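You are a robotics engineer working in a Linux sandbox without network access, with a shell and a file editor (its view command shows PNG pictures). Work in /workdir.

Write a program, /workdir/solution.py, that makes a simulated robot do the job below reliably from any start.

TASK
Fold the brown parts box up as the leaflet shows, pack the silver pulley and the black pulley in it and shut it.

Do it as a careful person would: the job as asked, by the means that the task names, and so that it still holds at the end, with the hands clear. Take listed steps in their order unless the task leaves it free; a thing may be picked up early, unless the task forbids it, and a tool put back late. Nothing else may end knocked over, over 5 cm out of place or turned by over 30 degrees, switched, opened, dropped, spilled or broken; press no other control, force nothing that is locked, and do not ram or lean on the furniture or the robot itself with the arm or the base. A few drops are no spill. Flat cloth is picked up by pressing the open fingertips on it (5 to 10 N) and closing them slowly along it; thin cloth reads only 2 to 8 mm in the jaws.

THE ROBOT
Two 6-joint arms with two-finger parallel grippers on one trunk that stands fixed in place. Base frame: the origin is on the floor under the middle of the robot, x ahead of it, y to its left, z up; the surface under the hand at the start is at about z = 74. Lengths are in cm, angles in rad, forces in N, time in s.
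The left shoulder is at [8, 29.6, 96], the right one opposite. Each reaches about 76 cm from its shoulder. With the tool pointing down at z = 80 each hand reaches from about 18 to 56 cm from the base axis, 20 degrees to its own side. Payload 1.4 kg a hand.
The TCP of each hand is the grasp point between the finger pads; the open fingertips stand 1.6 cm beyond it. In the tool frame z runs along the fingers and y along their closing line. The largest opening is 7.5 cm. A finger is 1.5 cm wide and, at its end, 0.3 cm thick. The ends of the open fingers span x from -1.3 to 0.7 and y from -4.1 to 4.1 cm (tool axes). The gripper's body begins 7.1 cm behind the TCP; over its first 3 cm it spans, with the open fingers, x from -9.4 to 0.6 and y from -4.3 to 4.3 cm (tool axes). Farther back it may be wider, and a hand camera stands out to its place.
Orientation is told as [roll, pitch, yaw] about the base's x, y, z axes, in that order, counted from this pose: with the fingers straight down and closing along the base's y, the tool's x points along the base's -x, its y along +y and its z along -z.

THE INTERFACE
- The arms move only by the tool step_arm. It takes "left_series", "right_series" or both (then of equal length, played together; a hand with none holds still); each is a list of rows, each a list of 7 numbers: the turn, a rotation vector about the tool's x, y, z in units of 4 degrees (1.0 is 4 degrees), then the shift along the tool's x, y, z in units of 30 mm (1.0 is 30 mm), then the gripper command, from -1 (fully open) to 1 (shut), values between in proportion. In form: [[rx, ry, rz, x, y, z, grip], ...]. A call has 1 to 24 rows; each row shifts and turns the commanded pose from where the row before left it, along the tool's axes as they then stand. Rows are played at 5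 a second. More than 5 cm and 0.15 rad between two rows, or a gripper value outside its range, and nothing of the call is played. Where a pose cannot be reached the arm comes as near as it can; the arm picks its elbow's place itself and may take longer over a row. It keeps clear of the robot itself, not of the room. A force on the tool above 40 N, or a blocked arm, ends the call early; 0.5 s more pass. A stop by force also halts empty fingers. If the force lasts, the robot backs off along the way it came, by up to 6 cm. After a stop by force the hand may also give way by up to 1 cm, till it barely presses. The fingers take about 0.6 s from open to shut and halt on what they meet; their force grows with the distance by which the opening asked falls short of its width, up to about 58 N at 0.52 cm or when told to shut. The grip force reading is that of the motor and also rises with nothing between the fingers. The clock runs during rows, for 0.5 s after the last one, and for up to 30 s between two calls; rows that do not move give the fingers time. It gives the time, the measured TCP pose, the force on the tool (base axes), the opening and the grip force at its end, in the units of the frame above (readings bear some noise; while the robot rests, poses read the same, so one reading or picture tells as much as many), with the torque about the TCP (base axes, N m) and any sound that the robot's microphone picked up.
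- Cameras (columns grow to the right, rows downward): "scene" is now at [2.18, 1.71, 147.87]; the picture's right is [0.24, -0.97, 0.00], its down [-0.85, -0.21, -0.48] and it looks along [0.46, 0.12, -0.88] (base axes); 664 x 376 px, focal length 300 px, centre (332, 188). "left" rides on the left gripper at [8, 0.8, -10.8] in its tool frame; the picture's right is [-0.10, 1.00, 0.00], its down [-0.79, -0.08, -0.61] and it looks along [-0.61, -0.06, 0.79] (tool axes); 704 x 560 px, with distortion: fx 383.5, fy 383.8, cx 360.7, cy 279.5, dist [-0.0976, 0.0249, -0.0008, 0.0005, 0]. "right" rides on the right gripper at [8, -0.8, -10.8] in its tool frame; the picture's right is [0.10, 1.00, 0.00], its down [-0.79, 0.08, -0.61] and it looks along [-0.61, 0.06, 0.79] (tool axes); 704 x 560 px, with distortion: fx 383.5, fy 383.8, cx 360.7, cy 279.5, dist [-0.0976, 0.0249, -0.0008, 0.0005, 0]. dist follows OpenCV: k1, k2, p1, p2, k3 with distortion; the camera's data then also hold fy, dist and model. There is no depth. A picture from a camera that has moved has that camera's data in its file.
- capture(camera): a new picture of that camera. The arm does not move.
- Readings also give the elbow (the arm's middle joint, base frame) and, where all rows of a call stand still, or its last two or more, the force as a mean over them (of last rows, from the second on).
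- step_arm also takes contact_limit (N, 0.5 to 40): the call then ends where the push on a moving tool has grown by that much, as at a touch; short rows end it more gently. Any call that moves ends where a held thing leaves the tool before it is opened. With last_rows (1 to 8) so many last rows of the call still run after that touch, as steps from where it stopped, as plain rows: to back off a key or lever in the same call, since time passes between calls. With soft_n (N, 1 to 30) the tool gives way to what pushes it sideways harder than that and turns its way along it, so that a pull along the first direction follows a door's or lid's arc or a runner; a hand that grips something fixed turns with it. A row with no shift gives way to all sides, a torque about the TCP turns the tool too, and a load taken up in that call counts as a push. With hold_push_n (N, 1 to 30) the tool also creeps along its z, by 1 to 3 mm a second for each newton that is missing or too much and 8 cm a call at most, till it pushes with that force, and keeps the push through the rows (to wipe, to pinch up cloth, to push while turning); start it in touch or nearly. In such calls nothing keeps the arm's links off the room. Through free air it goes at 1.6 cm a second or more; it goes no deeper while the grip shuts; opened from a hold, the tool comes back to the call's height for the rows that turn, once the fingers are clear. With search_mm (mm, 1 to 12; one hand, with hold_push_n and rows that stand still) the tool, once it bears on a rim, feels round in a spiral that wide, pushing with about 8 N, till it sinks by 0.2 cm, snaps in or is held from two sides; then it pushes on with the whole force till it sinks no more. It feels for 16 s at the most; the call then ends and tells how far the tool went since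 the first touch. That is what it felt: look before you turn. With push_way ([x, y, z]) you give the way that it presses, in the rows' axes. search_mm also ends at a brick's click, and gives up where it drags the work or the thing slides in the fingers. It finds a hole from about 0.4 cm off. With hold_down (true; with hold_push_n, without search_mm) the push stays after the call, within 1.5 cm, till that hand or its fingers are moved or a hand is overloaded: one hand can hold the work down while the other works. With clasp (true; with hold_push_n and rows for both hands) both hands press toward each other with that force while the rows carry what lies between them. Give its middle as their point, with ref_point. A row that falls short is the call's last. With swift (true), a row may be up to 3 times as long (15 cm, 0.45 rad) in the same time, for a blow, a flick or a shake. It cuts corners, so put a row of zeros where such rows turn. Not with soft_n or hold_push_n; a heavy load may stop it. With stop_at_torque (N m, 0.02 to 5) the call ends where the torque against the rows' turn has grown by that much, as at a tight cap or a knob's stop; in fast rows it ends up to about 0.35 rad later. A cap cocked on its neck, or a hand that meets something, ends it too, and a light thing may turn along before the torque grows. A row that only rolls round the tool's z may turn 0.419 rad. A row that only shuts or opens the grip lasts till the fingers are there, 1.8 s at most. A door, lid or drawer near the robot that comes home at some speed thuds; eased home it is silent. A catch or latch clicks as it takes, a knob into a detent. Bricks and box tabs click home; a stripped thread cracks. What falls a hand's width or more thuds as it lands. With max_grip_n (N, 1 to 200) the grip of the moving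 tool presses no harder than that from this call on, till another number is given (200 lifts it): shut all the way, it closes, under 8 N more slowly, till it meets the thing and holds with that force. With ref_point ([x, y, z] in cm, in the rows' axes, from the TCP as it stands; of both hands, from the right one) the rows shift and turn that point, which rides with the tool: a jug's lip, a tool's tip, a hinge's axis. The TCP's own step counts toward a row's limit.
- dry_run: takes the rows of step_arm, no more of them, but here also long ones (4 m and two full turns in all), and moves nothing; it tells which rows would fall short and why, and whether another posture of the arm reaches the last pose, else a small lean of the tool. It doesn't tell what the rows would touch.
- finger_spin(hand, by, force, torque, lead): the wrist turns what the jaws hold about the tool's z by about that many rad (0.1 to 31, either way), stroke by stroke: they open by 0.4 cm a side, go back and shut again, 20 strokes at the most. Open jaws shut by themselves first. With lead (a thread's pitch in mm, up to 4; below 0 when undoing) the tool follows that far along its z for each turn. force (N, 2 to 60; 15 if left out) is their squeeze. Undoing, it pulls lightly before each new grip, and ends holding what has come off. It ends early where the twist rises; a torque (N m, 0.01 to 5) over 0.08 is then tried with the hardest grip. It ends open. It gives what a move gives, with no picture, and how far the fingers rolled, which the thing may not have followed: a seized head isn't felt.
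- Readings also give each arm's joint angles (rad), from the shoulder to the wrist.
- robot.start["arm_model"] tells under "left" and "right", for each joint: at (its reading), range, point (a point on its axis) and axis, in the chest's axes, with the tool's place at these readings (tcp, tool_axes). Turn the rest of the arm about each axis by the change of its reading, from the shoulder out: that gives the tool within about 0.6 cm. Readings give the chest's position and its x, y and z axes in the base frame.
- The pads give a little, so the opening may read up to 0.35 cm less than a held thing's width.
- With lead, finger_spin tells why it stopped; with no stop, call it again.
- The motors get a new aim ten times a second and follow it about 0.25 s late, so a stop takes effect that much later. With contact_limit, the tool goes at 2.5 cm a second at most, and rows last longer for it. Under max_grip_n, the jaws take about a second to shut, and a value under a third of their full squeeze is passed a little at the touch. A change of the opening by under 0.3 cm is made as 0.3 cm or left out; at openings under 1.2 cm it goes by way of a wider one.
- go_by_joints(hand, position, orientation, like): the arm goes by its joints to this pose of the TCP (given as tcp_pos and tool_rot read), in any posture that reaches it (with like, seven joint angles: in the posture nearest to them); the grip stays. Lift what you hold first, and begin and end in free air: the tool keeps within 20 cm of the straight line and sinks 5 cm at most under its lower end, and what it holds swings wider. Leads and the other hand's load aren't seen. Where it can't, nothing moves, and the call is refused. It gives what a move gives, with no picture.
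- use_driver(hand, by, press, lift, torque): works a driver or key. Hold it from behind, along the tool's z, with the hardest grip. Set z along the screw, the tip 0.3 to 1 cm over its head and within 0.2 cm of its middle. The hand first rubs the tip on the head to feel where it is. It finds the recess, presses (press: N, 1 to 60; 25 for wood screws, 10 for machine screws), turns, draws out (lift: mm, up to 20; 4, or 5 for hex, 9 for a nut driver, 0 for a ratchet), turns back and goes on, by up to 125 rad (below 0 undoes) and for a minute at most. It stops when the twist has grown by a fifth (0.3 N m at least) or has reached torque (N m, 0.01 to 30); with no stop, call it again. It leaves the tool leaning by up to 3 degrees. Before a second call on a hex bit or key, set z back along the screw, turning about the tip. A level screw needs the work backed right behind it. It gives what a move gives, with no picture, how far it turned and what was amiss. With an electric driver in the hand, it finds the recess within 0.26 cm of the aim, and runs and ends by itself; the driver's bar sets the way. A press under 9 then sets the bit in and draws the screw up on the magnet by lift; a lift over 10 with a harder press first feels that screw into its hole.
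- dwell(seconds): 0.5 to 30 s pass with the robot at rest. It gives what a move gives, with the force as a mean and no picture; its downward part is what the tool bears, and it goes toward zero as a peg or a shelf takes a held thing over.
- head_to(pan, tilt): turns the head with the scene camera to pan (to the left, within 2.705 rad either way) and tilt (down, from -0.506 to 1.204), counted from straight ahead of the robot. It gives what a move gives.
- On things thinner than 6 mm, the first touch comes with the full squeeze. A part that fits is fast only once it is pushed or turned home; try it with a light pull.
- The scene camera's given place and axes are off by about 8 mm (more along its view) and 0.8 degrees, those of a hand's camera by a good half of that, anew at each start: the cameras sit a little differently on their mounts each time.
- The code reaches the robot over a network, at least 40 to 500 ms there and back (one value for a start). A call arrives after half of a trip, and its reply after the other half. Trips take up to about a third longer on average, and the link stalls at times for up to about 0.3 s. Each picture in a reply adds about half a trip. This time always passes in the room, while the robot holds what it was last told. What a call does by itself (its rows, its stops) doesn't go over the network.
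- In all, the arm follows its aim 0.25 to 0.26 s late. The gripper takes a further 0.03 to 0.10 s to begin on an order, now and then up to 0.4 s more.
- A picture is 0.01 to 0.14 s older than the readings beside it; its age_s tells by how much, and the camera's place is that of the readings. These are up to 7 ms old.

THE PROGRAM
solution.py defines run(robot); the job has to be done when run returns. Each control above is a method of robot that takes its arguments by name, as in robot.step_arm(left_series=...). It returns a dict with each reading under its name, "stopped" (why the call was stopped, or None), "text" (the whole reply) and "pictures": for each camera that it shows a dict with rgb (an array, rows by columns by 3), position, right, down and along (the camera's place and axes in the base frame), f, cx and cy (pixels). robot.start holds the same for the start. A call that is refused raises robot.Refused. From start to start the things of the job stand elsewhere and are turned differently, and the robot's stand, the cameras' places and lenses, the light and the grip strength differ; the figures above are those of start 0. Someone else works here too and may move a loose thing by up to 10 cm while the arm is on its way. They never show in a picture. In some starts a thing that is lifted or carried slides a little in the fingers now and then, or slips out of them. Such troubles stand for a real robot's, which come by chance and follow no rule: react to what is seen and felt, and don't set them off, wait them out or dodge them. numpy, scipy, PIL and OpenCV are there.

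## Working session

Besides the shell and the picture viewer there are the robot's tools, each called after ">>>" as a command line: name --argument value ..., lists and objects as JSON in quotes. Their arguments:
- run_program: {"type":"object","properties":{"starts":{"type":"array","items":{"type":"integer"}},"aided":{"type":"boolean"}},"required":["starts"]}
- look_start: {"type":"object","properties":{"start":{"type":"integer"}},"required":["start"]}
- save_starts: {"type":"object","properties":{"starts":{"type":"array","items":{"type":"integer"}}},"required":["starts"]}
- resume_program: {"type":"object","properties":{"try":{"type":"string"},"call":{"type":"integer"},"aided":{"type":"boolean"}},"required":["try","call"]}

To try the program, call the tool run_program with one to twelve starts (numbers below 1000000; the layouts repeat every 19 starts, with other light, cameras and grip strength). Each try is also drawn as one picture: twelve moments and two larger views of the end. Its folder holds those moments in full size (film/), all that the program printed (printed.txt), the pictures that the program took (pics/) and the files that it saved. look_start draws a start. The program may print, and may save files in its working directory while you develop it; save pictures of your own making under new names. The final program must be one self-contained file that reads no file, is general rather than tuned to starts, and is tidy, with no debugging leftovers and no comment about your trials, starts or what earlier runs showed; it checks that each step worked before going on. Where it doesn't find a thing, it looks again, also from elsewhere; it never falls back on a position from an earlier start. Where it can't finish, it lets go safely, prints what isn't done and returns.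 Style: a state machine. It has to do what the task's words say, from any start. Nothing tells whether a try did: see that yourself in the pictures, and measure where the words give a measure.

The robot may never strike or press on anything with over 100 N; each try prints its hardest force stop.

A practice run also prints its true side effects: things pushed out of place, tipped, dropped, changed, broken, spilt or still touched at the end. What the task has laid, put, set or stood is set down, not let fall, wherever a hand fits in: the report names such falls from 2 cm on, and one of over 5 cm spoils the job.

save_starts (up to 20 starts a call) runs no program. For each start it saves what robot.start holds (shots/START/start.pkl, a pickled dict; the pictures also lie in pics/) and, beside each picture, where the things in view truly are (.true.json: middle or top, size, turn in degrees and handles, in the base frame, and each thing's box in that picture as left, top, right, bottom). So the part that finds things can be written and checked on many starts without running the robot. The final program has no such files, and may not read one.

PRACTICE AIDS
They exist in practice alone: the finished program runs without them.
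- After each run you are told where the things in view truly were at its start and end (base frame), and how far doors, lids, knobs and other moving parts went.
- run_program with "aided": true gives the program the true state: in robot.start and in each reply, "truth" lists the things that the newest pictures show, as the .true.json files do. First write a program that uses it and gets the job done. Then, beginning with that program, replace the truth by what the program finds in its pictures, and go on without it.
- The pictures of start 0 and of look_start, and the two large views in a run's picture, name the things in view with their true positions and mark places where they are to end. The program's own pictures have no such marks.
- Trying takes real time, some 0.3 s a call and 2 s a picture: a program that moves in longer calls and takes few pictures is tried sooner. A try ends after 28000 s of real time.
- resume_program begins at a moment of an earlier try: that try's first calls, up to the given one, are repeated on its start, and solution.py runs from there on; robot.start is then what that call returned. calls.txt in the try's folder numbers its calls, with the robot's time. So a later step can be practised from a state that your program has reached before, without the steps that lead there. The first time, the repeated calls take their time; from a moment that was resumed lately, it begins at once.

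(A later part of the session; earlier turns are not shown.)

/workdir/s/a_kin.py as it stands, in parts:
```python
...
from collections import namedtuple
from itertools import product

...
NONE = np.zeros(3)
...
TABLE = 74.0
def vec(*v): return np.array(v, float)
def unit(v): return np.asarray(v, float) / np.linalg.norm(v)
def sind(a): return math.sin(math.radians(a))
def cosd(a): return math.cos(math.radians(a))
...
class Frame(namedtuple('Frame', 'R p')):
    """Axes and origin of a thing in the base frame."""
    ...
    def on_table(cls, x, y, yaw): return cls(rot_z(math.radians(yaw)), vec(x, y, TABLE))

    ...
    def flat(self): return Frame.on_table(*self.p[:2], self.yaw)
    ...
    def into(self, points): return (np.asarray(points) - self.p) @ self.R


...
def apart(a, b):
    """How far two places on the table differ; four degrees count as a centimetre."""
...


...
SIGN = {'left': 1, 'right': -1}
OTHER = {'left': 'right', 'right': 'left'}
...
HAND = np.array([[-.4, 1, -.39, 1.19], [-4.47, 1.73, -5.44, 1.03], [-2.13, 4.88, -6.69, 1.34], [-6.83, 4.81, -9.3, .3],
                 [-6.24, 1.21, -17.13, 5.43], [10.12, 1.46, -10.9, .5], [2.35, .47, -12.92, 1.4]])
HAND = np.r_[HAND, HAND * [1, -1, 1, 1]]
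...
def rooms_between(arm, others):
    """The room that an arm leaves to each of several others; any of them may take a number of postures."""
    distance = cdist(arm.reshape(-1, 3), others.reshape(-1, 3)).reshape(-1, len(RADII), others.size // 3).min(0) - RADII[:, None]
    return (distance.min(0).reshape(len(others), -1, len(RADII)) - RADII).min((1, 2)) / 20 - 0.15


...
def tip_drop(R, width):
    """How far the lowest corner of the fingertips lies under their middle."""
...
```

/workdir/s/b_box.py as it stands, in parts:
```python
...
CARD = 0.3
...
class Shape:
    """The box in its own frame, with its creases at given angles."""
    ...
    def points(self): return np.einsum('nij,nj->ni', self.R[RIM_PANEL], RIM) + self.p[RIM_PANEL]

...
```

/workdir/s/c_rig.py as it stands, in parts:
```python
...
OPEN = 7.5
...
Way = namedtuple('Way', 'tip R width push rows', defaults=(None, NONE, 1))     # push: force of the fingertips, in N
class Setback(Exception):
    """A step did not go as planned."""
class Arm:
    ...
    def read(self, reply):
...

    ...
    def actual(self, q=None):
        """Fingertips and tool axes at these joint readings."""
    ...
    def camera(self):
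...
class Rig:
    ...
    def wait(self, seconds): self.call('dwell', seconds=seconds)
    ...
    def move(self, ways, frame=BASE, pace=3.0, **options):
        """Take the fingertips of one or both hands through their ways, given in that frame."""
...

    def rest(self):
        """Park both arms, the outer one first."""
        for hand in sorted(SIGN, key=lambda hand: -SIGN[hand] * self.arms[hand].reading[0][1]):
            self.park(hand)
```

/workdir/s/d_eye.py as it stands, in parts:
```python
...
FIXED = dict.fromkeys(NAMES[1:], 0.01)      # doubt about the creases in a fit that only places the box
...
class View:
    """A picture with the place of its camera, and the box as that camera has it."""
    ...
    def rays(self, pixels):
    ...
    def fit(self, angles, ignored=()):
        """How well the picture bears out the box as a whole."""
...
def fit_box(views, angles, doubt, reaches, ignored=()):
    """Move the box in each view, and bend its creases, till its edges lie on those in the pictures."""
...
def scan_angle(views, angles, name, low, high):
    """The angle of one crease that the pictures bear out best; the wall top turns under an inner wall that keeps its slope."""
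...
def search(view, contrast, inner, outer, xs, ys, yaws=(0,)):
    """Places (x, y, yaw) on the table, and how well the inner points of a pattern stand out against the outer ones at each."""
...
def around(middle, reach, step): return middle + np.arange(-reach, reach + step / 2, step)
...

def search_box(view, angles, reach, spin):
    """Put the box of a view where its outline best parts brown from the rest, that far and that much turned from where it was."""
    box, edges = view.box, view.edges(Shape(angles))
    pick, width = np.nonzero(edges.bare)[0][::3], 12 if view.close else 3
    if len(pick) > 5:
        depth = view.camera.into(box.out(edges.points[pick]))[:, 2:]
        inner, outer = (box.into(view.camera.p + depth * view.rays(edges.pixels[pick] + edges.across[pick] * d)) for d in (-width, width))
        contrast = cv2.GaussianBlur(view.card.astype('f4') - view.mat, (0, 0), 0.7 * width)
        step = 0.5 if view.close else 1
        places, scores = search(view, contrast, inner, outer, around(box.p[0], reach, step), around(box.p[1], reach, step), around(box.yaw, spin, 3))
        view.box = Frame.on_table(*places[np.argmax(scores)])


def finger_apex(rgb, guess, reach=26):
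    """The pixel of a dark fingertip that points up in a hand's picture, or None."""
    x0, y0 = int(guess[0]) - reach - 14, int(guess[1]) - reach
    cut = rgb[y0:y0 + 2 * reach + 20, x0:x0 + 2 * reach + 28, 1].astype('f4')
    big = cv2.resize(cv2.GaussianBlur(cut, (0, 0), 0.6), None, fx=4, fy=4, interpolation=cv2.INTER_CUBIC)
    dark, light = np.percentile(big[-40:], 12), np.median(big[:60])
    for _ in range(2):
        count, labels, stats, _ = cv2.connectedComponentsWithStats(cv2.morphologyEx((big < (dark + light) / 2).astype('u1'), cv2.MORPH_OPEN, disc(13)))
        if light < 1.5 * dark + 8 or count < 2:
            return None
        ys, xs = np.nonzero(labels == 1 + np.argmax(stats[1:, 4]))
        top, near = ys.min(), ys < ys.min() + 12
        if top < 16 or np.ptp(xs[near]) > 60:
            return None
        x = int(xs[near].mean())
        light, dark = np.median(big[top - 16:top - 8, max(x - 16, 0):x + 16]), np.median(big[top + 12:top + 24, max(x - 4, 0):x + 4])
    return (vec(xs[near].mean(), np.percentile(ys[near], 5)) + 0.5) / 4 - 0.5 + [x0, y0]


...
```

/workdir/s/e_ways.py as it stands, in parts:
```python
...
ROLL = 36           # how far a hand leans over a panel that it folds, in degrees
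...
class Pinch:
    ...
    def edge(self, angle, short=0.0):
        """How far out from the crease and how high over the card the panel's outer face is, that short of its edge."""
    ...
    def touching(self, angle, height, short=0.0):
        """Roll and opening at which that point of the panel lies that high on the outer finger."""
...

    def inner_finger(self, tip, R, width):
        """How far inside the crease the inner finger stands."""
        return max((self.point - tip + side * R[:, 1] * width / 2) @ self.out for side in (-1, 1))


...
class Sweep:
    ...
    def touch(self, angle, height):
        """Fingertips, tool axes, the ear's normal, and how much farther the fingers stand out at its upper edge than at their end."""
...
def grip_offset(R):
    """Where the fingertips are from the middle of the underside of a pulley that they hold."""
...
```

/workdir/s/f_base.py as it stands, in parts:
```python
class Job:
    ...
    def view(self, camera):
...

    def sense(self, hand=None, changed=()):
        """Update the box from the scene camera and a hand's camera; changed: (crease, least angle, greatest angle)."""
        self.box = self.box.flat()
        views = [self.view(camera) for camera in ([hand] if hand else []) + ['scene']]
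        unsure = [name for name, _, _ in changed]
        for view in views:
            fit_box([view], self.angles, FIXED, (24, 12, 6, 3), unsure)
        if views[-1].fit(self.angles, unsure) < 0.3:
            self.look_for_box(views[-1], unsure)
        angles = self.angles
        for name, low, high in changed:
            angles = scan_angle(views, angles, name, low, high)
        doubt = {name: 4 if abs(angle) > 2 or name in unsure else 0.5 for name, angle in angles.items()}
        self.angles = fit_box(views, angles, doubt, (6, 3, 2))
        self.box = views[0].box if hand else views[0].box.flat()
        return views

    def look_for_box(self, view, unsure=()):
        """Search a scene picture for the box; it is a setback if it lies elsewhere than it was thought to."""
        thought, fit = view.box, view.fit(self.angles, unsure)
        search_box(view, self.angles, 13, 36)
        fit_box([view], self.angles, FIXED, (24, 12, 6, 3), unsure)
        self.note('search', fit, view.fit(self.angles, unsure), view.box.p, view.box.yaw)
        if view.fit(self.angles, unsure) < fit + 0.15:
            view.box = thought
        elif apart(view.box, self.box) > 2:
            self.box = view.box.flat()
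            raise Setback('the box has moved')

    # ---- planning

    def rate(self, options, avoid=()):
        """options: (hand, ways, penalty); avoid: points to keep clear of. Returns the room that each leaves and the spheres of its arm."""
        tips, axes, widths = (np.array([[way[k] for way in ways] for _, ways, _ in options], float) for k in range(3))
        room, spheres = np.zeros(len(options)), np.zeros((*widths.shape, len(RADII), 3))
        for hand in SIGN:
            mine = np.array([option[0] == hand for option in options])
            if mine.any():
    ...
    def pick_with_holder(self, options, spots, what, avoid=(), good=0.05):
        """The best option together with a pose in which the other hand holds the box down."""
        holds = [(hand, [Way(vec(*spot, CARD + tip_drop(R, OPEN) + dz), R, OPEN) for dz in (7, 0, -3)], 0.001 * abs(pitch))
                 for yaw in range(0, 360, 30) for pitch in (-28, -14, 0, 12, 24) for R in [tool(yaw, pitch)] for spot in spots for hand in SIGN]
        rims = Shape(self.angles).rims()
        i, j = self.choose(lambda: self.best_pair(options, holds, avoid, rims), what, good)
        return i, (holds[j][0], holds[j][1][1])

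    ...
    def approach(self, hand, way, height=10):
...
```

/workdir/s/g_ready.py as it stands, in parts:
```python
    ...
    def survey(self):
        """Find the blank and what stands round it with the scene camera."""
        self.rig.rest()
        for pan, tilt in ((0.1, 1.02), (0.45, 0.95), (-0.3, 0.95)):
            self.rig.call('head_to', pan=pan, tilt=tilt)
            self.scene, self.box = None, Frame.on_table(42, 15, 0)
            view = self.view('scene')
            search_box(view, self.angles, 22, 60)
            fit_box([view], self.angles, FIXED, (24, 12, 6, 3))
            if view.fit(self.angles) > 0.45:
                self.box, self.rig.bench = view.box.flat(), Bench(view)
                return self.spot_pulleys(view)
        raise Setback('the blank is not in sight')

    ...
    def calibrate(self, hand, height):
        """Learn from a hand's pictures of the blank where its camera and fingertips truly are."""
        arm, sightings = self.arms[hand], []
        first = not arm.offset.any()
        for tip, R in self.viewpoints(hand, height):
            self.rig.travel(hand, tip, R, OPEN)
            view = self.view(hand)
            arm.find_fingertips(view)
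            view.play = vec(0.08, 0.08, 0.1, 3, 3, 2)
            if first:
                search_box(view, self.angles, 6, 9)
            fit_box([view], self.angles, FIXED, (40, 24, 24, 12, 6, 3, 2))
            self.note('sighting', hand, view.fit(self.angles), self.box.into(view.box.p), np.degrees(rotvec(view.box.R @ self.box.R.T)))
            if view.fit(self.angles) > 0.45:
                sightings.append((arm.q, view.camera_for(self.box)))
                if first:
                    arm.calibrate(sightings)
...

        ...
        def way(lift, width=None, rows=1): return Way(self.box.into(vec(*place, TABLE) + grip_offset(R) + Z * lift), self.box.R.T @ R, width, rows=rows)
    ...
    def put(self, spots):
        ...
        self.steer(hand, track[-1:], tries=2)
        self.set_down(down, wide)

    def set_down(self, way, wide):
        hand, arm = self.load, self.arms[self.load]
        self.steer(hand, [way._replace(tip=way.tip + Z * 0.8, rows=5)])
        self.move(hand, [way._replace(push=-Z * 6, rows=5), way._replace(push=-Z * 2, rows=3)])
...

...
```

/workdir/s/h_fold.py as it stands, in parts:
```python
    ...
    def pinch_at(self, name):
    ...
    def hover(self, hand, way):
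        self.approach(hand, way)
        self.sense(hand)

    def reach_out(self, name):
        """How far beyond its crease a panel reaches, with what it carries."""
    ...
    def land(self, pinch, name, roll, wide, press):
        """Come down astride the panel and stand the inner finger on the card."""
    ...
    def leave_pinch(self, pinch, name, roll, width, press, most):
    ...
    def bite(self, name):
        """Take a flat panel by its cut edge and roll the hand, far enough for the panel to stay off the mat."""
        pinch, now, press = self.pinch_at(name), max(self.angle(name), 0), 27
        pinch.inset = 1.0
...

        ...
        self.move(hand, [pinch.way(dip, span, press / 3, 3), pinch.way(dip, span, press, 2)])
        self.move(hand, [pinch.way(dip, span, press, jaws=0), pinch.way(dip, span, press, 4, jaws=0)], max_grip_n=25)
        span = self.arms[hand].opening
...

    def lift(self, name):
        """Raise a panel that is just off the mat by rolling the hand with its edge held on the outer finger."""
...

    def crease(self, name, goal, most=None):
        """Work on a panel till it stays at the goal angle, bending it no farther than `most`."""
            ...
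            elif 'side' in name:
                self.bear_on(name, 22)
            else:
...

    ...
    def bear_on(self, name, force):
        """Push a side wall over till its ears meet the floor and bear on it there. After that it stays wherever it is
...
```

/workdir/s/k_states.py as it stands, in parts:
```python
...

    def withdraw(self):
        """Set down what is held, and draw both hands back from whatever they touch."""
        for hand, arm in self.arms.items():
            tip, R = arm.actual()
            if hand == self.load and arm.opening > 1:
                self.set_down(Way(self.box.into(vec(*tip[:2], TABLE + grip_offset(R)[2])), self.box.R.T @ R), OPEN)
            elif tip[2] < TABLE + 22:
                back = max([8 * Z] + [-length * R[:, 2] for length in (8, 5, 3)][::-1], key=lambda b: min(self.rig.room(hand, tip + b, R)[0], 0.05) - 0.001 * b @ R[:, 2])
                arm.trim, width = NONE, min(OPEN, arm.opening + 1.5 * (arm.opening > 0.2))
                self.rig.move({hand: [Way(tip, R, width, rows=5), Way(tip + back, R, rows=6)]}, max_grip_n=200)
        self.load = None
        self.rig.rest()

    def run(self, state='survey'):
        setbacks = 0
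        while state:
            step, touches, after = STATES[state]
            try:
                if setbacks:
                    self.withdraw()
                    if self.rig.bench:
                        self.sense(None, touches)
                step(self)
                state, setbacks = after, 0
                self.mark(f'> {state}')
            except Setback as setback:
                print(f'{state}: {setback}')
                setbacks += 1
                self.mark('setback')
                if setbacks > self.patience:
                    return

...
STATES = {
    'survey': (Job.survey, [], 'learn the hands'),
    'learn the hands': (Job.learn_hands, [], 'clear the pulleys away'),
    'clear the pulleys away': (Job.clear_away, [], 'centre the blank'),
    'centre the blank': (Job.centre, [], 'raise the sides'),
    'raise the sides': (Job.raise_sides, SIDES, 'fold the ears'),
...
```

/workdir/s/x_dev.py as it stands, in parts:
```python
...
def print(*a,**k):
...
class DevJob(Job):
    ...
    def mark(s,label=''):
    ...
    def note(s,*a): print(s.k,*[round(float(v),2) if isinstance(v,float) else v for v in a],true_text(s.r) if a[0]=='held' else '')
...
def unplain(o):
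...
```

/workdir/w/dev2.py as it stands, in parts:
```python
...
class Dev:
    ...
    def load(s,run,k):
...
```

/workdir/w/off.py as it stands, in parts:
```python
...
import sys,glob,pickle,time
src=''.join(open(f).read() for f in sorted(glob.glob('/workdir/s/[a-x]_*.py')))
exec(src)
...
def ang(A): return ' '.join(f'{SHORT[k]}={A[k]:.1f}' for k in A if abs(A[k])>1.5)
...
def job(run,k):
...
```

```bash
cd /workdir; cp -r s s_bak130; python3 - <<'E'
def sub(p,a,b,n=1):
    p='/workdir/s/'+p; s=open(p).read(); assert a in s,(p,a); open(p,'w').write(s.replace(a,b) if n==0 else s.replace(a,b,n))
def between(p,a,b,new):
    p='/workdir/s/'+p; s=open(p).read(); i=s.index(a); k=s.index(b,i) if b else len(s); open(p,'w').write(s[:i]+new+s[k:])
open('/workdir/w/ed.py','w').write('''def sub(p,a,b,n=1):
    p='/workdir/s/'+p; s=open(p).read(); assert a in s,(p,a); open(p,'w').write(s.replace(a,b) if n==0 else s.replace(a,b,n))
def between(p,a,b,new):
    p='/workdir/s/'+p; s=open(p).read(); i=s.index(a); k=s.index(b,i) if b else len(s); open(p,'w').write(s[:i]+new+s[k:])
''')
sub('a_kin.py','[10.12, 1.46, -10.9, .5]','[9.8, 1.2, -11.6, 1.7]')
sub('a_kin.py','/ 20 - 0.15','/ 20 - 0.18')
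sub('c_rig.py','''

    def rest(self):''','''
    def retreat(self, hand):
        """Draw a hand back from what it touches, by the way that leaves the most room."""
        arm, other = self.arms[hand], self.arms[OTHER[hand]]
        tip, R = arm.actual()

        def ease(back):
            room, spheres = self.room(hand, tip + np.outer((0.3, 0.6, 1), back), np.array([R] * 3))
            return min(room.min(), rooms_between(spheres, other.spheres[None])[0], 0.06) + 0.002 * (back[2] - back @ R[:, 2]) - 0.002 * np.linalg.norm(back)
        back = max([7 * unit(way + 0.6 * aside) for way in (Z, -R[:, 2]) for aside in (NONE, X, -X, Y, -Y)], key=ease)
        arm.trim, width = NONE, min(OPEN, arm.opening + 1.5 * (arm.opening > 0.2))
        self.move({hand: [Way(tip, R, width, rows=5), Way(tip + back, R, rows=6)]}, max_grip_n=200)

    def rest(self):''')
sub('f_base.py',"[Way(vec(*spot, CARD + tip_drop(R, OPEN) + dz), R, OPEN) for dz in (7, 0, -3)]","[Way(vec(*spot, CARD + tip_drop(R, OPEN)) + off, R, OPEN) for off in (-8 * R[:, 2], NONE, -3 * Z, -4 * R[:, 2])]")
between('k_states.py','    def withdraw(self):','\n\nSIDES =','''    def withdraw(self):
        """Set down what is held, and draw both hands back from whatever they touch."""
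        hand, self.load = self.load, None
        if hand and self.arms[hand].opening > 1:
            tip, R = self.arms[hand].actual()
            self.set_down(hand, Way(self.box.into(vec(*tip[:2], TABLE + grip_offset(R)[2])), self.box.R.T @ R), OPEN)
        for hand in sorted(SIGN, key=lambda hand: self.arms[hand].width == OPEN):
            if self.arms[hand].actual()[0][2] < TABLE + 22:
                with suppress(Setback):
                    self.rig.retreat(hand)
        self.rig.rest()

    def run(self, state='survey'):
        setbacks = 0
        while state:
            step, touches, after = STATES[state]
            try:
                if setbacks:
                    self.withdraw()
                    if self.rig.bench:
                        self.sense(None, touches)
                step(self)
                state, setbacks = after, 0
                self.mark(f'> {state}')
            except Setback as setback:
                print(f'{state}: {setback}')
                setbacks += 1
                self.mark('setback')
                if setbacks > self.patience:
                    return
''')
sub('a_kin.py','from itertools','from contextlib import suppress\nfrom itertools')
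sub('g_ready.py',"self.set_down(down, wide)","self.set_down(hand, down, wide)")
sub('g_ready.py',"""    def set_down(self, way, wide):
        hand, arm = self.load, self.arms[self.load]
""","""    def set_down(self, hand, way, wide):
        arm = self.arms[hand]
""")
between('h_fold.py','    def lift(self, name):','    def crease(','''    def lift(self, name, most=88):
        """Bend a panel that is off the mat to that angle: roll the hand with the edge held on the outer finger, then close it."""
        pinch, now, press = self.pinch_at(name), self.angle(name), 23
        hand, (out, height) = pinch.hand, pinch.edge(now)
        pinch.inset = np.clip(OPEN - 0.5 - self.reach_out(name), 0.9, 3.3)
        width, roll = pinch.inset + out - 0.5, min(3, 3 * height - 1.5)
        self.land(pinch, name, roll, min(OPEN, pinch.inset + self.reach_out(name) + 0.8), press)
        self.move(hand, [pinch.way(roll, width, press, 2), pinch.way(roll, width, press)], max_grip_n=20)
        pinch.inset, ways = self.arms[hand].opening - out - 0.1, []
        for angle in np.arange(now + 6, most, 6):
            if roll < ROLL - 2:
                roll, span = pinch.touching(angle, height)
                width = min(width, span - 0.012 * (min(angle, 80) - now))
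            elif most > 90:
                width = min(width, pinch.closed_on(angle, roll) - 0.3)
            ways.append(pinch.way(roll + width / 2, width, press))
        for stage in np.array_split(np.arange(len(ways)), 4):
            self.move(hand, [ways[i] for i in stage])
            self.note('held', name, roll, ways[stage[-1]].width, self.arms[hand].opening, self.arms[hand].squeeze)
        self.rig.wait(15)
        self.note('held', name, self.arms[hand].opening, self.arms[hand].squeeze)
        self.leave_pinch(pinch, name, roll, self.arms[hand].opening, press, 0.8 * most)

''')
sub('e_ways.py','''    def inner_finger(self, tip, R, width):
        """How far inside the crease the inner finger stands."""
        return max((self.point - tip + side * R[:, 1] * width / 2) @ self.out for side in (-1, 1))
''','''    def closed_on(self, angle, roll):
        """The opening at which the panel's edge rests on the outer finger."""
        out, up = self.edge(angle)
        return (self.inset + out) * cosd(roll) + up * sind(roll)
''')
sub('h_fold.py',"self.bear_on(name, 22)","self.lift(name, 132)")
sub('h_fold.py',"max(self.angle(name), 0), 27","max(self.angle(name), 0), 24")
sub('h_fold.py',"max_grip_n=25)","max_grip_n=21)")
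E
cat > s/t.py <<'E'
def run(robot):
    j=DevJob(robot,'125_start7',219); j.verbose=True
    j.crease('left side',68); j.verbose=False; j.mark('sides')
E
sh s/mk.sh
```

```text
(no output)
```

>>> resume_program --try "125_start7" --call 219 --aided true

```text
start 7: the program crashed; ended at 593 s after 43 calls; force stops 1, the hardest at 40 N; side effects: none; picture: runs/131_start7/film.png
truly, at the start (base frame, cm): brown parts box middle [42.1, 16.7, 74.1], turned 5.0 degrees; silver pulley middle [63.1, -7.9, 75.3], turned -171.0 degrees; brown parts box inside top [42.1, 16.8, 74.3], turned 5.0 degrees; black pulley middle [42.4, -9.2, 75.3], turned -85.0 degrees; brown parts box left back ear middle [30.3, 25.7, 74.1], turned to 0.0 degrees (shut 90.0, open 0.0); brown parts box left side middle [31.1, 15.7, 74.1], turned to 0.0 degrees (shut 90.0, open 0.0); brown parts box back wall middle [41.3, 26.8, 74.1], turned to -0.0 degrees (shut 90.0, open 0.0); brown parts box left lid wing middle [30.3, 35.7, 74.1], turned to 0.0 degrees (shut 90.0, open 0.0); brown parts box lid middle [40.5, 36.3, 74.1], turned to 0.0 degrees (shut 90.0, open 0.0); brown parts box left front ear middle [32.0, 5.5, 74.1], turned to 0.0 degrees (shut 90.0, open 0.0); brown parts box front wall middle [43.0, 6.6, 74.1], turned to -0.0 degrees (shut 90.0, open 0.0); brown parts box right back ear middle [52.3, 27.6, 74.1], turned to 0.0 degrees (shut 90.0, open 0.0); brown parts box wall top middle [43.2, 4.3, 74.1], turned to 0.0 degrees (shut 90.0, open 0.0); brown parts box right side middle [53.2, 17.6, 74.1], turned to 0.0 degrees (shut 90.0, open 0.0); brown parts box inner wall middle [43.4, 2.1, 74.1], turned to 0.0 degrees (shut 90.0, open 0.0);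 brown parts box right lid wing middle [50.6, 37.4, 74.1], turned to 0.0 degrees (shut 90.0, open 0.0)
truly, at the end (base frame, cm): brown parts box middle [43.4, 10.4, 74.2], turned 11.0 degrees; silver pulley middle [48.7, -24.8, 75.3], turned 176.0 degrees; brown parts box inside top [43.4, 10.5, 74.3], turned 11.0 degrees; black pulley middle [36.5, -24.9, 75.3], turned -84.0 degrees; brown parts box left side middle [32.8, 8.2, 75.3], turned to 34.7 degrees (shut 90.0, open 0.0); brown parts box left back ear middle [30.9, 18.1, 75.3], turned to 0.0 degrees (shut 90.0, open 0.0); brown parts box back wall middle [41.4, 20.3, 74.2], turned to -0.0 degrees (shut 90.0, open 0.0); brown parts box left front ear middle [34.9, -1.8, 75.3], turned to 0.1 degrees (shut 90.0, open 0.0); brown parts box left lid wing middle [29.5, 27.9, 74.2], turned to 0.1 degrees (shut 90.0, open 0.0); brown parts box front wall middle [45.4, 0.4, 74.2], turned to 0.2 degrees (shut 90.0, open 0.0); brown parts box lid middle [39.5, 29.7, 74.2], turned to 0.0 degrees (shut 90.0, open 0.0); brown parts box wall top middle [45.8, -1.8, 74.2], turned to -0.0 degrees (shut 90.0, open 0.0); brown parts box right side middle [52.8, 12.3, 76.1], turned to 78.3 degrees (shut 90.0, open 0.0); brown parts box inner wall middle [46.3, -4.0, 74.2], turned to -0.0 degrees (shut 90.0, open 0.0); brown parts box right front ear middle [55.1, 2.3, 76.0], turned to -7.2 degrees (shut 90.0, open 0.0); brown parts box lid flap middle [37.7, 38.7, 74.2], turned to 0.1 degrees (shut 90.0, open 0.0)
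truly, parts that move: brown parts box left back ear turns from 90 (shut) to 0 (open) degrees: 0 at the start, 0 to 0 on the way, 0 at the end; brown parts box left side turns from 90 (shut) to 0 (open) degrees: 0 at the start, 0 to 74.3 on the way, 34.7 at the end; brown parts box back wall turns from 90 (shut) to 0 (open) degrees: -0 at the start, -0.1 to 0.1 on the way, -0 at the end; brown parts box left lid wing turns from 90 (shut) to 0 (open) degrees: 0 at the start, 0 to 0.1 on the way, 0.1 at the end; brown parts box lid turns from 90 (shut) to 0 (open) degrees: 0 at the start, -0.1 to 0.1 on the way, 0 at the end; brown parts box left front ear turns from 90 (shut) to 0 (open) degrees: 0 at the start, 0 to 0.1 on the way, 0.1 at the end; brown parts box front wall turns from 90 (shut) to 0 (open) degrees: -0 at the start, -0 to 0.3 on the way, 0.2 at the end; brown parts box right back ear turns from 90 (shut) to 0 (open) degrees: 0 at the start, -7.1 to 0 on the way, -7.1 at the end
Traceback (most recent call last):
  File "solution.py", line 1848, in run
    j.crease('left side',68); j.verbose=False; j.mark('sides')
    ~~~~~~~~^^^^^^^^^^^^^^^^
  File "solution.py", line 1370, in crease
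    self.lift(name, 132)
    ~~~~~~~~~^^^^^^^^^^^
  File "solution.py", line 1342, in lift
    self.land(pinch, name, roll, min(OPEN, pinch.inset + self.reach_out(name) + 0.8), press)
    ~~~~~~~~~^^^^^^^^^^^^^^^^^^^^^^^^^^^^^^^^^^^^^^^^^^^^^^^^^^^^^^^^^^^^^^^^^^^^^^^^^^^^^^^
  File "solution.py", line 1303, in land
    self.hover(pinch.hand, above[0]._replace(tip=above[0].tip + aside))
    ~~~~~~~~~~^^^^^^^^^^^^^^^^^^^^^^^^^^^^^^^^^^^^^^^^^^^^^^^^^^^^^^^^^
  File "solution.py", line 1291, in hover
    self.sense(hand)
    ~~~~~~~~~~^^^^^^
  File "solution.py", line 1813, in sense
    try: views=super().sense(hand,changed)
               ~~~~~~~~~~~~~^^^^^^^^^^^^^^
  File "solution.py", line 916, in sense
    self.look_for_box(views[-1], unsure)
    ~~~~~~~~~~~~~~~~~^^^^^^^^^^^^^^^^^^^
  File "solution.py", line 935, in look_for_box
    raise Setback('the box has moved')
<run_path>.Setback: the box has moved
```

```bash
cd /workdir; cat runs/131*/log.txt | cut -c1-200 | tail -40
```

```text
  229 l to [-6.89 -2.    0.97] err [-1.69  0.44  0.49] [ 2.4  3.2 -0.6] w3.2/1.8 g16.0 F [-8.  2. 15.] LS=62 RS=78 RFE=-7 B(43.5,10.6,74.1,12.0,0)
229 held left side 35.86 1.84 3.17 16.0 LS=62 RS=78 RFE=-7 B(43.5,10.6,74.1,12.0,0)
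230 held left side 3.14 15.9 LS=62 RS=78 RFE=-7 B(43.6,10.6,74.1,12.0,0)
  see 233 left [-3.61 -0.88  0.38] 272/-0.11 235/0.52 LS=32 BAD LS 32 true 36
MARK 233 left side t=524 LS=36 RS=78 RFE=-7 B(43.7,10.7,74.2,12.0,0)
233 worth the left side 0.21 
233 pinch left side left [-9.15  4.    0.3 ] 0.0 
  see 236 left [-3.63 -0.63  0.31] 352/0.09 272/0.33 BAD LS 27 true 36
  237 l to [-9.57  4.    0.49] err [-0.19  0.07 -0.71] [ 0.1 -1.1  0.1] w7.4/7.4 g0.1 F [-3.  1. 19.] LS=35 RS=78 RFE=-7 B(43.7,10.7,74.1,12.0,0)
  238 l to [-8.96  4.    0.46] err [-0.21  0.06 -0.65] [ 0.5 -0.6 -0.1] w6.1/6.2 g0.2 F [-4.  1. 19.] LS=35 RS=78 RFE=-7 B(43.7,10.6,74.1,12.0,0)
  239 l to [-9.08  4.    1.02] err [ 0.4   0.03 -0.68] [ 0.7 -2.2 -0.6] w5.3/5.2 g0.1 F [-5.  1. 19.] LS=35 RS=78 RFE=-7 B(43.6,10.6,74.1,12.0,0)
239 held left side 35.75 5.17 5.31 0.1 LS=35 RS=78 RFE=-7 B(43.6,10.6,74.1,12.0,0)
  240 l to [-8.41  4.    1.28] err [ 0.38  0.02 -0.58] [ 0.4 -1.8 -0.8] w4.0/4.1 g0.1 F [-4.  3. 13.] LS=35 RS=78 RFE=-7 B(43.5,10.5,74.1,12.0,0)
240 held left side 35.75 4.12 4.03 0.1 LS=35 RS=78 RFE=-7 B(43.5,10.5,74.1,12.0,0)
  241 l to [-7.91  4.    1.3 ] err [ 0.06  0.04 -0.3 ] [ 0.2 -1.  -0.7] w3.3/3.3 g8.0 F [-3.  2. 10.] LS=42 RS=78 RFE=-7 B(43.6,10.5,74.1,12.0,0)
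241 held left side 35.75 3.3 3.33 8.0 LS=42 RS=78 RFE=-7 B(43.6,10.5,74.1,12.0,0)
  242 l to [-7.29  4.    0.81] err [-0.56  0.09  0.28] [ 0.7  0.6 -0.6] w3.1/1.7 g16.7 F [-3.  0. 12.] LS=44 RS=78 RFE=-7 B(43.6,10.5,74.1,12.0,0)
242 held left side 35.75 1.71 3.07 16.7 LS=44 RS=78 RFE=-7 B(43.6,10.5,74.1,12.0,0)
243 held left side 2.97 16.5 LS=44 RS=78 RFE=-7 B(43.6,10.5,74.1,12.0,0)
  see 246 left [-3.67 -0.31  0.51] 340/0.08 247/0.52 LS=33
MARK 246 left side t=558 LS=34 RS=78 RFE=-7 B(43.5,10.5,74.2,12.0,0)
246 worth the left side 0.22 
246 pinch left side left [-9.15  4.    0.3 ] 0.0 
  see 249 left [-3.65 -0.49  0.38] 351/0.08 273/0.36 BAD LS 30 true 34
  250 l to [-9.53  4.    0.49] err [-0.25  0.04 -0.71] [ 0.3 -0.6  0. ] w7.4/7.4 g0.1 F [-4.  1. 18.] LS=34 RS=78 RFE=-7 B(43.5,10.5,74.1,12.0,0)
  251 l to [-8.93  4.    0.46] err [-0.29  0.02 -0.72] [ 0.5 -0.7 -0.1] w6.0/6.2 g0.0 F [-3.  2. 19.] LS=34 RS=78 RFE=-7 B(43.4,10.4,74.1,12.0,0)
  252 l to [-9.03  4.    1.  ] err [ 0.31  0.   -0.75] [ 0.2 -2.2 -0.5] w5.2/5.1 g0.0 F [-5.  2. 22.] LS=34 RS=78 RFE=-7 B(43.4,10.4,74.1,12.0,0)
252 held left side 34.84 5.11 5.25 0.0 LS=34 RS=78 RFE=-7 B(43.4,10.4,74.1,12.0,0)
  253 l to [-8.36  4.    1.25] err [ 0.25  0.01 -0.59] [ 0.1 -1.8 -0.5] w4.2/4.0 g0.1 F [-4.  2. 12.] LS=34 RS=78 RFE=-7 B(43.3,10.4,74.1,12.0,0)
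253 held left side 34.84 4.05 4.19 0.1 LS=34 RS=78 RFE=-7 B(43.3,10.4,74.1,12.0,0)
  254 l to [-7.85  4.    1.25] err [ 0.02  0.05 -0.34] [ 0.3 -0.6 -0.6] w3.4/3.2 g11.1 F [-2.  1. 11.] LS=43 RS=78 RFE=-7 B(43.4,10.4,74.1,12.0,0)
254 held left side 34.84 3.19 3.37 11.1 LS=43 RS=78 RFE=-7 B(43.4,10.4,74.1,12.0,0)
  255 l to [-7.21  4.    0.76] err [-0.65  0.1   0.21] [ 0.8  0.9 -0.3] w3.1/1.6 g16.5 F [-6.  3. 15.] LS=44 RS=78 RFE=-7 B(43.4,10.4,74.1,11.0,0)
255 held left side 34.84 1.58 3.1 16.5 LS=44 RS=78 RFE=-7 B(43.4,10.4,74.1,11.0,0)
256 held left side 3.04 16.3 LS=44 RS=78 RFE=-7 B(43.4,10.4,74.1,11.0,0)
  see 259 left [-3.72 -0.31  0.52] 331/0.10 261/0.49 LS=36
MARK 259 left side t=591 LS=35 RS=78 RFE=-7 B(43.4,10.4,74.2,11.0,0)
259 worth the left side 0.22 
259 pinch left side left [-9.15  4.    0.3 ] 0.0 
262 search 0.3 0.54 [43.3   9.43 74.  ] 11.51 
```

```bash
cd /workdir; cat runs/131*/log.txt | cut -c1-200 | head -14
```

```text
219 worth the left side 0.17 
219 pinch left side left [-9.15 -2.    0.3 ] -12.0 
  see 222 left [-0.32 -1.09 -0.1 ] 217/0.79 228/0.65
  223 l to [-9.59 -2.    0.58] err [-0.24  0.34 -0.36] [ 1.7 -1.  -0.6] w7.4/7.5 g0.1 F [-3. -1. 21.] LS=21 RS=79 RFE=-7 B(41.8,9.8,74.1,9.0,0)
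  224 l to [-9.09 -2.    0.56] err [-0.51  0.37 -0.29] [ 1.6 -0.2 -0.6] w6.7/6.5 g12.3 F [-4. -0. 22.] LS=24 RS=79 RFE=-7 B(41.8,9.8,74.1,9.0,0)
  225 l to [-8.87 -2.    1.38] err [-0.17  0.39 -0.26] [ 1.6 -0.9 -1.3] w5.8/5.7 g8.9 F [-2. -1. 20.] LS=57 RS=79 RFE=-7 B(41.8,9.8,74.1,9.0,0)
225 held left side 35.86 5.67 5.78 8.9 LS=57 RS=79 RFE=-7 B(41.8,9.8,74.1,9.0,0)
  226 l to [-7.94 -2.    1.66] err [-0.63  0.4  -0.2 ] [ 1.1  0.3 -1.1] w4.3/4.3 g0.0 F [-6.  2. 16.] LS=74 RS=78 RFE=-7 B(42.4,10.0,74.1,10.0,0)
226 held left side 35.86 4.34 4.29 0.0 LS=74 RS=78 RFE=-7 B(42.4,10.0,74.1,10.0,0)
   NOTE 227 stopped in row 4 (left hand): the held thing left the tool; the commanded pose is now the measured one
  227 l to [-7.52 -2.    1.47] err [-1.68  0.51  0.65] [ 2.4  3.6 -0.3] w3.3/3.4 g3.5 F [ 0. -1. -0.] LS=62 RS=78 RFE=-7 B(43.2,10.6,74.3,12.0,1)
228 held left side 35.86 3.45 3.33 3.9 LS=60 RS=78 RFE=-7 B(43.5,10.6,74.1,12.0,0)
  229 l to [-6.89 -2.    0.97] err [-1.69  0.44  0.49] [ 2.4  3.2 -0.6] w3.2/1.8 g16.0 F [-8.  2. 15.] LS=62 RS=78 RFE=-7 B(43.5,10.6,74.1,12.0,0)
229 held left side 35.86 1.84 3.17 16.0 LS=62 RS=78 RFE=-7 B(43.5,10.6,74.1,12.0,0)
```

```bash
cd /workdir; python3 - <<'E'
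exec(open('/workdir/w/ed.py').read())
between('h_fold.py','    def lift(self, name, most=88):','    def crease(','''    def lift(self, name, over=False):
        """Bend a panel that is off the mat: roll the hand with the edge held on the outer finger, then close it to bend it over."""
        pinch, now, press = self.pinch_at(name), self.angle(name), 22
        hand, arm, (out, height) = pinch.hand, self.arms[pinch.hand], pinch.edge(now)
        pinch.inset = np.clip(OPEN - 0.5 - self.reach_out(name), 0.9, 3.3)
        width, roll = pinch.inset + out - 0.3, min(3, 3 * height - 1.5)
        self.land(pinch, name, roll, min(OPEN, pinch.inset + self.reach_out(name) + 0.8), press)
        self.move(hand, [pinch.way(roll, width, press, 2, jaws=width - 1), pinch.way(roll, width, press, 3, jaws=0)], max_grip_n=11)
        pinch.inset = arm.opening - out - 0.1
        for roll in [*range(7, ROLL + 4, 4)] + [ROLL + 3] * 4 * over:
            self.move(hand, [pinch.way(roll, arm.opening - 0.3, press, 3, jaws=0)])
        self.rig.wait(15)
        self.note('held', name, arm.opening, arm.squeeze)
        self.leave_pinch(pinch, name, roll, arm.opening, press, 100 if over else 75)

''')
sub('h_fold.py',"self.lift(name, 132)","self.lift(name, True)")
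sub('h_fold.py',"max(self.angle(name), 0), 24","max(self.angle(name), 0), 26")
sub('h_fold.py',"max_grip_n=21)","max_grip_n=24)")
between('e_ways.py','''
    def closed_on(''','''

# slack''','')
between('f_base.py','    def sense(self','    # ---- planning','''    def sense(self, hand=None, changed=()):
        """Update the box from the scene camera and a hand's camera; changed: (crease, least angle, greatest angle)."""
        self.box = self.box.flat()
        views = [self.view(camera) for camera in ([hand] if hand else []) + ['scene']]
        unsure = [name for name, _, _ in changed]
        found = self.locate(views[-1], [self.box, search_box(views[-1], self.angles, 13, 36)], unsure).flat()
        if hand:
            self.locate(views[0], [self.box] + [found] * (apart(found, self.box) > 0.6), unsure)
        angles = self.angles
        for name, low, high in changed:
            angles = scan_angle(views, angles, name, low, high)
        doubt = {name: 4 if abs(angle) > 2 or name in unsure else 0.5 for name, angle in angles.items()}
        self.angles = fit_box(views, angles, doubt, (6, 3, 2))
        self.box = views[0].box if hand and apart(views[0].box, found) < 1.8 else views[-1].box.flat()
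        return views

    def locate(self, view, guesses, unsure):
        """Fit the box in a view from each of some guesses, and keep the best fit; the first guess is preferred."""
        fits = []
        for i, view.box in enumerate(guesses):
            fit_box([view], self.angles, FIXED, (24, 12, 6, 3), unsure)
            fits.append((view.fit(self.angles, unsure) - 0.03 * i, view.box))
        view.box = max(fits, key=lambda fit: fit[0])[1]
        return view.box

''')
between('d_eye.py','def search_box(','def finger_apex','''def search_box(view, angles, reach, spin):
    """Where the outline of the box best parts brown from the rest, that far and that much turned from where the view has it."""
    box, edges = view.box, view.edges(Shape(angles))
    pick, width = np.nonzero(edges.bare)[0][::3], 12 if view.close else 3
    if len(pick) < 6:
        return box
    depth = view.camera.into(box.out(edges.points[pick]))[:, 2:]
    inner, outer = (box.into(view.camera.p + depth * view.rays(edges.pixels[pick] + edges.across[pick] * d)) for d in (-width, width))
    contrast = cv2.GaussianBlur(view.card.astype('f4') - view.mat, (0, 0), 0.7 * width)
    step = 0.5 if view.close else 1
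    places, scores = search(view, contrast, inner, outer, around(box.p[0], reach, step), around(box.p[1], reach, step), around(box.yaw, spin, 3))
    return Frame.on_table(*places[np.argmax(scores)])


''')
sub('g_ready.py',"            search_box(view, self.angles, 22, 60)","            view.box = search_box(view, self.angles, 22, 60)")
sub('g_ready.py',"                search_box(view, self.angles, 6, 9)","                view.box = search_box(view, self.angles, 6, 9)")
sub('h_fold.py','''        self.approach(hand, way)
        self.sense(hand)
''','''        planned = self.box
        self.approach(hand, way)
        self.sense(hand)
        if apart(self.box, planned) > 2.5:
            raise Setback('the box has moved')
''')
E
sh s/mk.sh; cat > w/e.py <<'E'
exec(open('/workdir/w/off.py').read())
def resense(f,j):
    d=unplain(pickle.load(open(f,'rb'))); j.box,j.angles=d['before'][0],dict(d['before'][1]); raw={r['cam']:r for r in d['raw']}
    j.view=lambda cam: View(raw[cam]['pic'],raw[cam]['eye'],j.box)
    hand=[c for c in raw if c!='scene']; t=time.time()
    views=Job.sense(j,hand[0] if hand else None,d['changed'])
    return views,d,time.time()-t
j=job('125_start7',219)
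for f in sorted(glob.glob('/workdir/runs/131*/sense*')):
    v,d,t=resense(f,j); print(f[-7:],d['box'].into(j.box.p),[round(x.fit(j.angles),2) for x in v],ang(j.angles),'|',ang(d['angles']),'%.1fs'%t)
E
python3 w/e.py
```

```text
222.pkl [-0.32 -1.09 -0.1 ] [np.float64(0.79), np.float64(0.65)] LS=21.1 RS=79.2 RFE=-7.6 | LS=21.1 RS=78.6 RFE=-7.2 1.0s
233.pkl [-0.47 -1.21 -0.1 ] [np.float64(0.53), np.float64(0.53)] LS=36.7 RS=79.5 RFE=-7.6 | LS=35.7 RS=78.3 RFE=-7.2 1.6s
236.pkl [-0.45 -1.1  -0.21] [np.float64(0.39), np.float64(0.55)] LS=35.8 RS=79.0 RFE=-7.7 | LS=35.7 RS=78.3 RFE=-7.2 1.0s
246.pkl [-0.49 -1.09 -0.22] [np.float64(0.4), np.float64(0.53)] LS=35.6 RS=78.6 RFE=-7.8 | LS=34.0 RS=78.3 RFE=-7.2 1.7s
249.pkl [-0.42 -1.09 -0.19] [np.float64(0.39), np.float64(0.57)] LS=34.3 RS=79.0 RFE=-7.8 | LS=34.0 RS=78.3 RFE=-7.2 1.1s
259.pkl [-0.55 -1.12 -0.24] [np.float64(0.41), np.float64(0.5)] LS=36.2 RS=78.4 RFE=-7.7 | LS=34.7 RS=78.3 RFE=-7.2 1.8s
262.pkl [-0.45 -1.16 -0.27] [np.float64(0.4), np.float64(0.54)] LS=36.1 RS=78.4 RFE=-7.7 | LS=34.7 RS=78.3 RFE=-7.2 0.9s
```

>>> resume_program --try "125_start7" --call 219 --aided true

```text
start 7: the program ran to its end; ended at 671 s after 66 calls; force stops 0; side effects: none; picture: runs/132_start7/film.png
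truly, at the start (base frame, cm): brown parts box middle [42.1, 16.7, 74.1], turned 5.0 degrees; silver pulley middle [63.1, -7.9, 75.3], turned -171.0 degrees; brown parts box inside top [42.1, 16.8, 74.3], turned 5.0 degrees; black pulley middle [42.4, -9.2, 75.3], turned -85.0 degrees; brown parts box left back ear middle [30.3, 25.7, 74.1], turned to 0.0 degrees (shut 90.0, open 0.0); brown parts box left side middle [31.1, 15.7, 74.1], turned to 0.0 degrees (shut 90.0, open 0.0); brown parts box back wall middle [41.3, 26.8, 74.1], turned to -0.0 degrees (shut 90.0, open 0.0); brown parts box left lid wing middle [30.3, 35.7, 74.1], turned to 0.0 degrees (shut 90.0, open 0.0); brown parts box lid middle [40.5, 36.3, 74.1], turned to 0.0 degrees (shut 90.0, open 0.0); brown parts box left front ear middle [32.0, 5.5, 74.1], turned to 0.0 degrees (shut 90.0, open 0.0); brown parts box front wall middle [43.0, 6.6, 74.1], turned to -0.0 degrees (shut 90.0, open 0.0); brown parts box right back ear middle [52.3, 27.6, 74.1], turned to 0.0 degrees (shut 90.0, open 0.0); brown parts box wall top middle [43.2, 4.3, 74.1], turned to 0.0 degrees (shut 90.0, open 0.0); brown parts box right side middle [53.2, 17.6, 74.1], turned to 0.0 degrees (shut 90.0, open 0.0); brown parts box inner wall middle [43.4, 2.1, 74.1], turned to 0.0 degrees (shut 90.0, open 0.0); brown parts box right lid wing middle [50.6, 37.4, 74.1], turned to 0.0 degrees (shut 90.0, open 0.0)
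truly, at the end (base frame, cm): brown parts box middle [45.6, 10.8, 74.2], turned 11.0 degrees; silver pulley middle [48.7, -24.8, 75.3], turned 176.0 degrees; brown parts box inside top [45.6, 11.0, 74.3], turned 11.0 degrees; black pulley middle [36.5, -24.9, 75.3], turned -84.0 degrees; brown parts box left side middle [36.1, 9.0, 76.0], turned to 73.6 degrees (shut 90.0, open 0.0); brown parts box left front ear middle [38.0, -1.0, 76.0], turned to -1.0 degrees (shut 90.0, open 0.0); brown parts box left back ear middle [34.2, 18.9, 76.0], turned to -1.0 degrees (shut 90.0, open 0.0); brown parts box front wall middle [47.5, 0.9, 74.2], turned to 0.1 degrees (shut 90.0, open 0.0); brown parts box wall top middle [48.0, -1.3, 74.2], turned to -0.0 degrees (shut 90.0, open 0.0); brown parts box inner wall middle [48.4, -3.6, 74.2], turned to -0.0 degrees (shut 90.0, open 0.0); brown parts box back wall middle [43.7, 20.8, 74.2], turned to 0.0 degrees (shut 90.0, open 0.0); brown parts box right front ear middle [57.2, 2.7, 76.0], turned to -7.2 degrees (shut 90.0, open 0.0); brown parts box left lid wing middle [31.9, 28.6, 74.2], turned to 0.1 degrees (shut 90.0, open 0.0); brown parts box lid middle [41.9, 30.2, 74.2], turned to -0.0 degrees (shut 90.0, open 0.0); brown parts box lid flap middle [40.2, 39.2, 74.2], turned to 0.0 degrees (shut 90.0, open 0.0)
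truly, parts that move: brown parts box left back ear turns from 90 (shut) to 0 (open) degrees: 0 at the start, -1 to 0 on the way, -1 at the end; brown parts box left side turns from 90 (shut) to 0 (open) degrees: 0 at the start, 0 to 129.4 on the way, 73.6 at the end; brown parts box back wall turns from 90 (shut) to 0 (open) degrees: -0 at the start, -0 to 0.1 on the way, 0 at the end; brown parts box left lid wing turns from 90 (shut) to 0 (open) degrees: 0 at the start, 0 to 0.1 on the way, 0.1 at the end; brown parts box lid turns from 90 (shut) to 0 (open) degrees: 0 at the start, -0.1 to 0 on the way, -0 at the end; brown parts box left front ear turns from 90 (shut) to 0 (open) degrees: 0 at the start, -1 to 0.1 on the way, -1 at the end; brown parts box front wall turns from 90 (shut) to 0 (open) degrees: -0 at the start, -0 to 0.3 on the way, 0.1 at the end; brown parts box right back ear turns from 90 (shut) to 0 (open) degrees: 0 at the start, 0 to 0 on the way, 0 at the end
```

```bash
cd /workdir; cat runs/132*/log.txt | cut -c1-170 | head -26
```

```text
219 worth the left side 0.17 
219 pinch left side left [-9.15 -2.    0.3 ] -12.0 
  see 222 left [-0.29 -1.09 -0.09] 212/0.79 227/0.66
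  223 l to [-9.59 -2.    0.58] err [-0.2   0.28 -0.35] [ 1.3 -1.1 -0.5] w7.4/7.5 g0.1 F [-4. -1. 20.] LS=21 RS=79 RFE=-7 B(41.8,9.8,74.1,9.0,0)
  224 l to [-9.19 -2.    0.56] err [-0.43  0.32 -0.27] [ 1.2 -0.2 -0.5] w6.7/0.0 g11.0 F [-2. -1. 21.] LS=24 RS=79 RFE=-7 B(41.8,9.8,74.1,9.0,0)
  225 l to [-9.4  -2.    0.83] err [-0.18  0.33 -0.34] [ 1.5 -1.2 -0.7] w6.4/0.0 g10.4 F [-3. -1. 20.] LS=31 RS=79 RFE=-7 B(41.8,9.8,74.1,9.0,0)
  226 l to [-9.21 -2.    1.02] err [-0.3   0.35 -0.28] [ 1.5 -0.6 -0.8] w6.1/0.0 g10.4 F [-4. -1. 20.] LS=40 RS=79 RFE=-7 B(41.8,9.8,74.1,9.0,0)
  227 l to [-8.99 -2.    1.19] err [-0.45  0.35 -0.28] [ 2.  -0.6 -1.1] w5.7/0.0 g9.7 F [-4. -0. 20.] LS=47 RS=79 RFE=-7 B(41.8,9.8,74.1,9.0,0)
  228 l to [-8.77 -2.    1.32] err [-0.58  0.36 -0.26] [ 1.6 -0.2 -1.1] w5.4/0.0 g7.8 F [-4. -1. 20.] LS=54 RS=79 RFE=-7 B(41.9,9.8,74.1,9.0,0)
  229 l to [-8.52 -2.    1.43] err [-0.76  0.38 -0.26] [ 1.7 -0.1 -1.2] w5.0/0.0 g8.2 F [-4. -0. 20.] LS=60 RS=79 RFE=-7 B(41.9,9.8,74.1,9.0,0)
  230 l to [-8.29 -2.    1.51] err [-0.99  0.41 -0.25] [ 1.8  0.9 -1.1] w4.5/0.0 g7.6 F [-6. -0. 20.] LS=64 RS=79 RFE=-7 B(42.0,9.9,74.1,9.0,0)
  231 l to [-7.98 -2.    1.51] err [-1.3   0.42 -0.32] [ 1.8  2.2 -0.9] w3.4/0.0 g9.6 F [-6.  2. 17.] LS=55 RS=78 RFE=-7 B(43.1,10.3,74.1,10.0,0)
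  232 l to [-7.42 -2.    1.3 ] err [-1.71  0.43  0.04] [ 1.6  2.9 -0.9] w3.4/0.0 g9.1 F [-6.  1. 15.] LS=60 RS=78 RFE=-7 B(43.1,10.3,74.1,10.0,0)
  233 l to [-7.34 -2.    1.38] err [-1.71  0.45  0.08] [ 1.9  3.2 -1.1] w3.4/0.0 g8.4 F [-8.  3. 13.] LS=64 RS=78 RFE=-7 B(43.1,10.3,74.1,10.0,0)
  234 l to [-7.34 -2.    1.38] err [-1.7   0.44  0.08] [ 1.9  3.1 -1.1] w3.4/0.0 g8.3 F [-6.  1. 13.] LS=64 RS=78 RFE=-7 B(43.1,10.3,74.1,10.0,0)
  235 l to [-7.34 -2.    1.38] err [-1.69  0.45  0.08] [ 1.9  3.1 -1.1] w3.4/0.0 g8.2 F [-6. -0. 13.] LS=64 RS=78 RFE=-7 B(43.1,10.3,74.1,10.0,0)
  236 l to [-7.34 -2.    1.38] err [-1.69  0.45  0.08] [ 1.9  3.1 -1.1] w3.4/0.0 g8.2 F [-6.  1. 13.] LS=64 RS=78 RFE=-7 B(43.1,10.3,74.1,10.0,0)
  237 l to [-7.34 -2.    1.38] err [-1.69  0.45  0.08] [ 1.9  3.1 -1.1] w3.4/0.0 g8.1 F [-5.  1. 14.] LS=64 RS=78 RFE=-7 B(43.1,10.3,74.1,10.0,0)
238 held left side 3.37 7.8 LS=64 RS=78 RFE=-7 B(43.2,10.3,74.1,10.0,0)
  see 241 left [-0.38 -1.19 -0.07] 243/0.54 250/0.61 LS=35
MARK 241 left side t=551 LS=34 RS=78 RFE=-7 B(43.7,10.5,74.2,11.0,0)
241 worth the left side 0.17 
241 pinch left side left [-9.15  2.    0.3 ] -12.0 
  see 244 left [-0.34 -1.14 -0.06] 330/0.50 349/0.66
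  245 l to [-9.49  2.    0.64] err [-0.14  0.34 -0.35] [ 1.5 -1.  -0.5] w7.3/7.3 g0.0 F [-6. -1. 20.] LS=34 RS=78 RFE=-7 B(43.7,10.5,74.1,11.0,0)
  246 l to [-8.98  2.    0.61] err [-0.32  0.35 -0.29] [ 1.2 -0.2 -0.5] w6.5/0.0 g8.8 F [-3. -1. 20.] LS=36 RS=78 RFE=-7 B(43.7,10.5,74.1,11.0,0)
```

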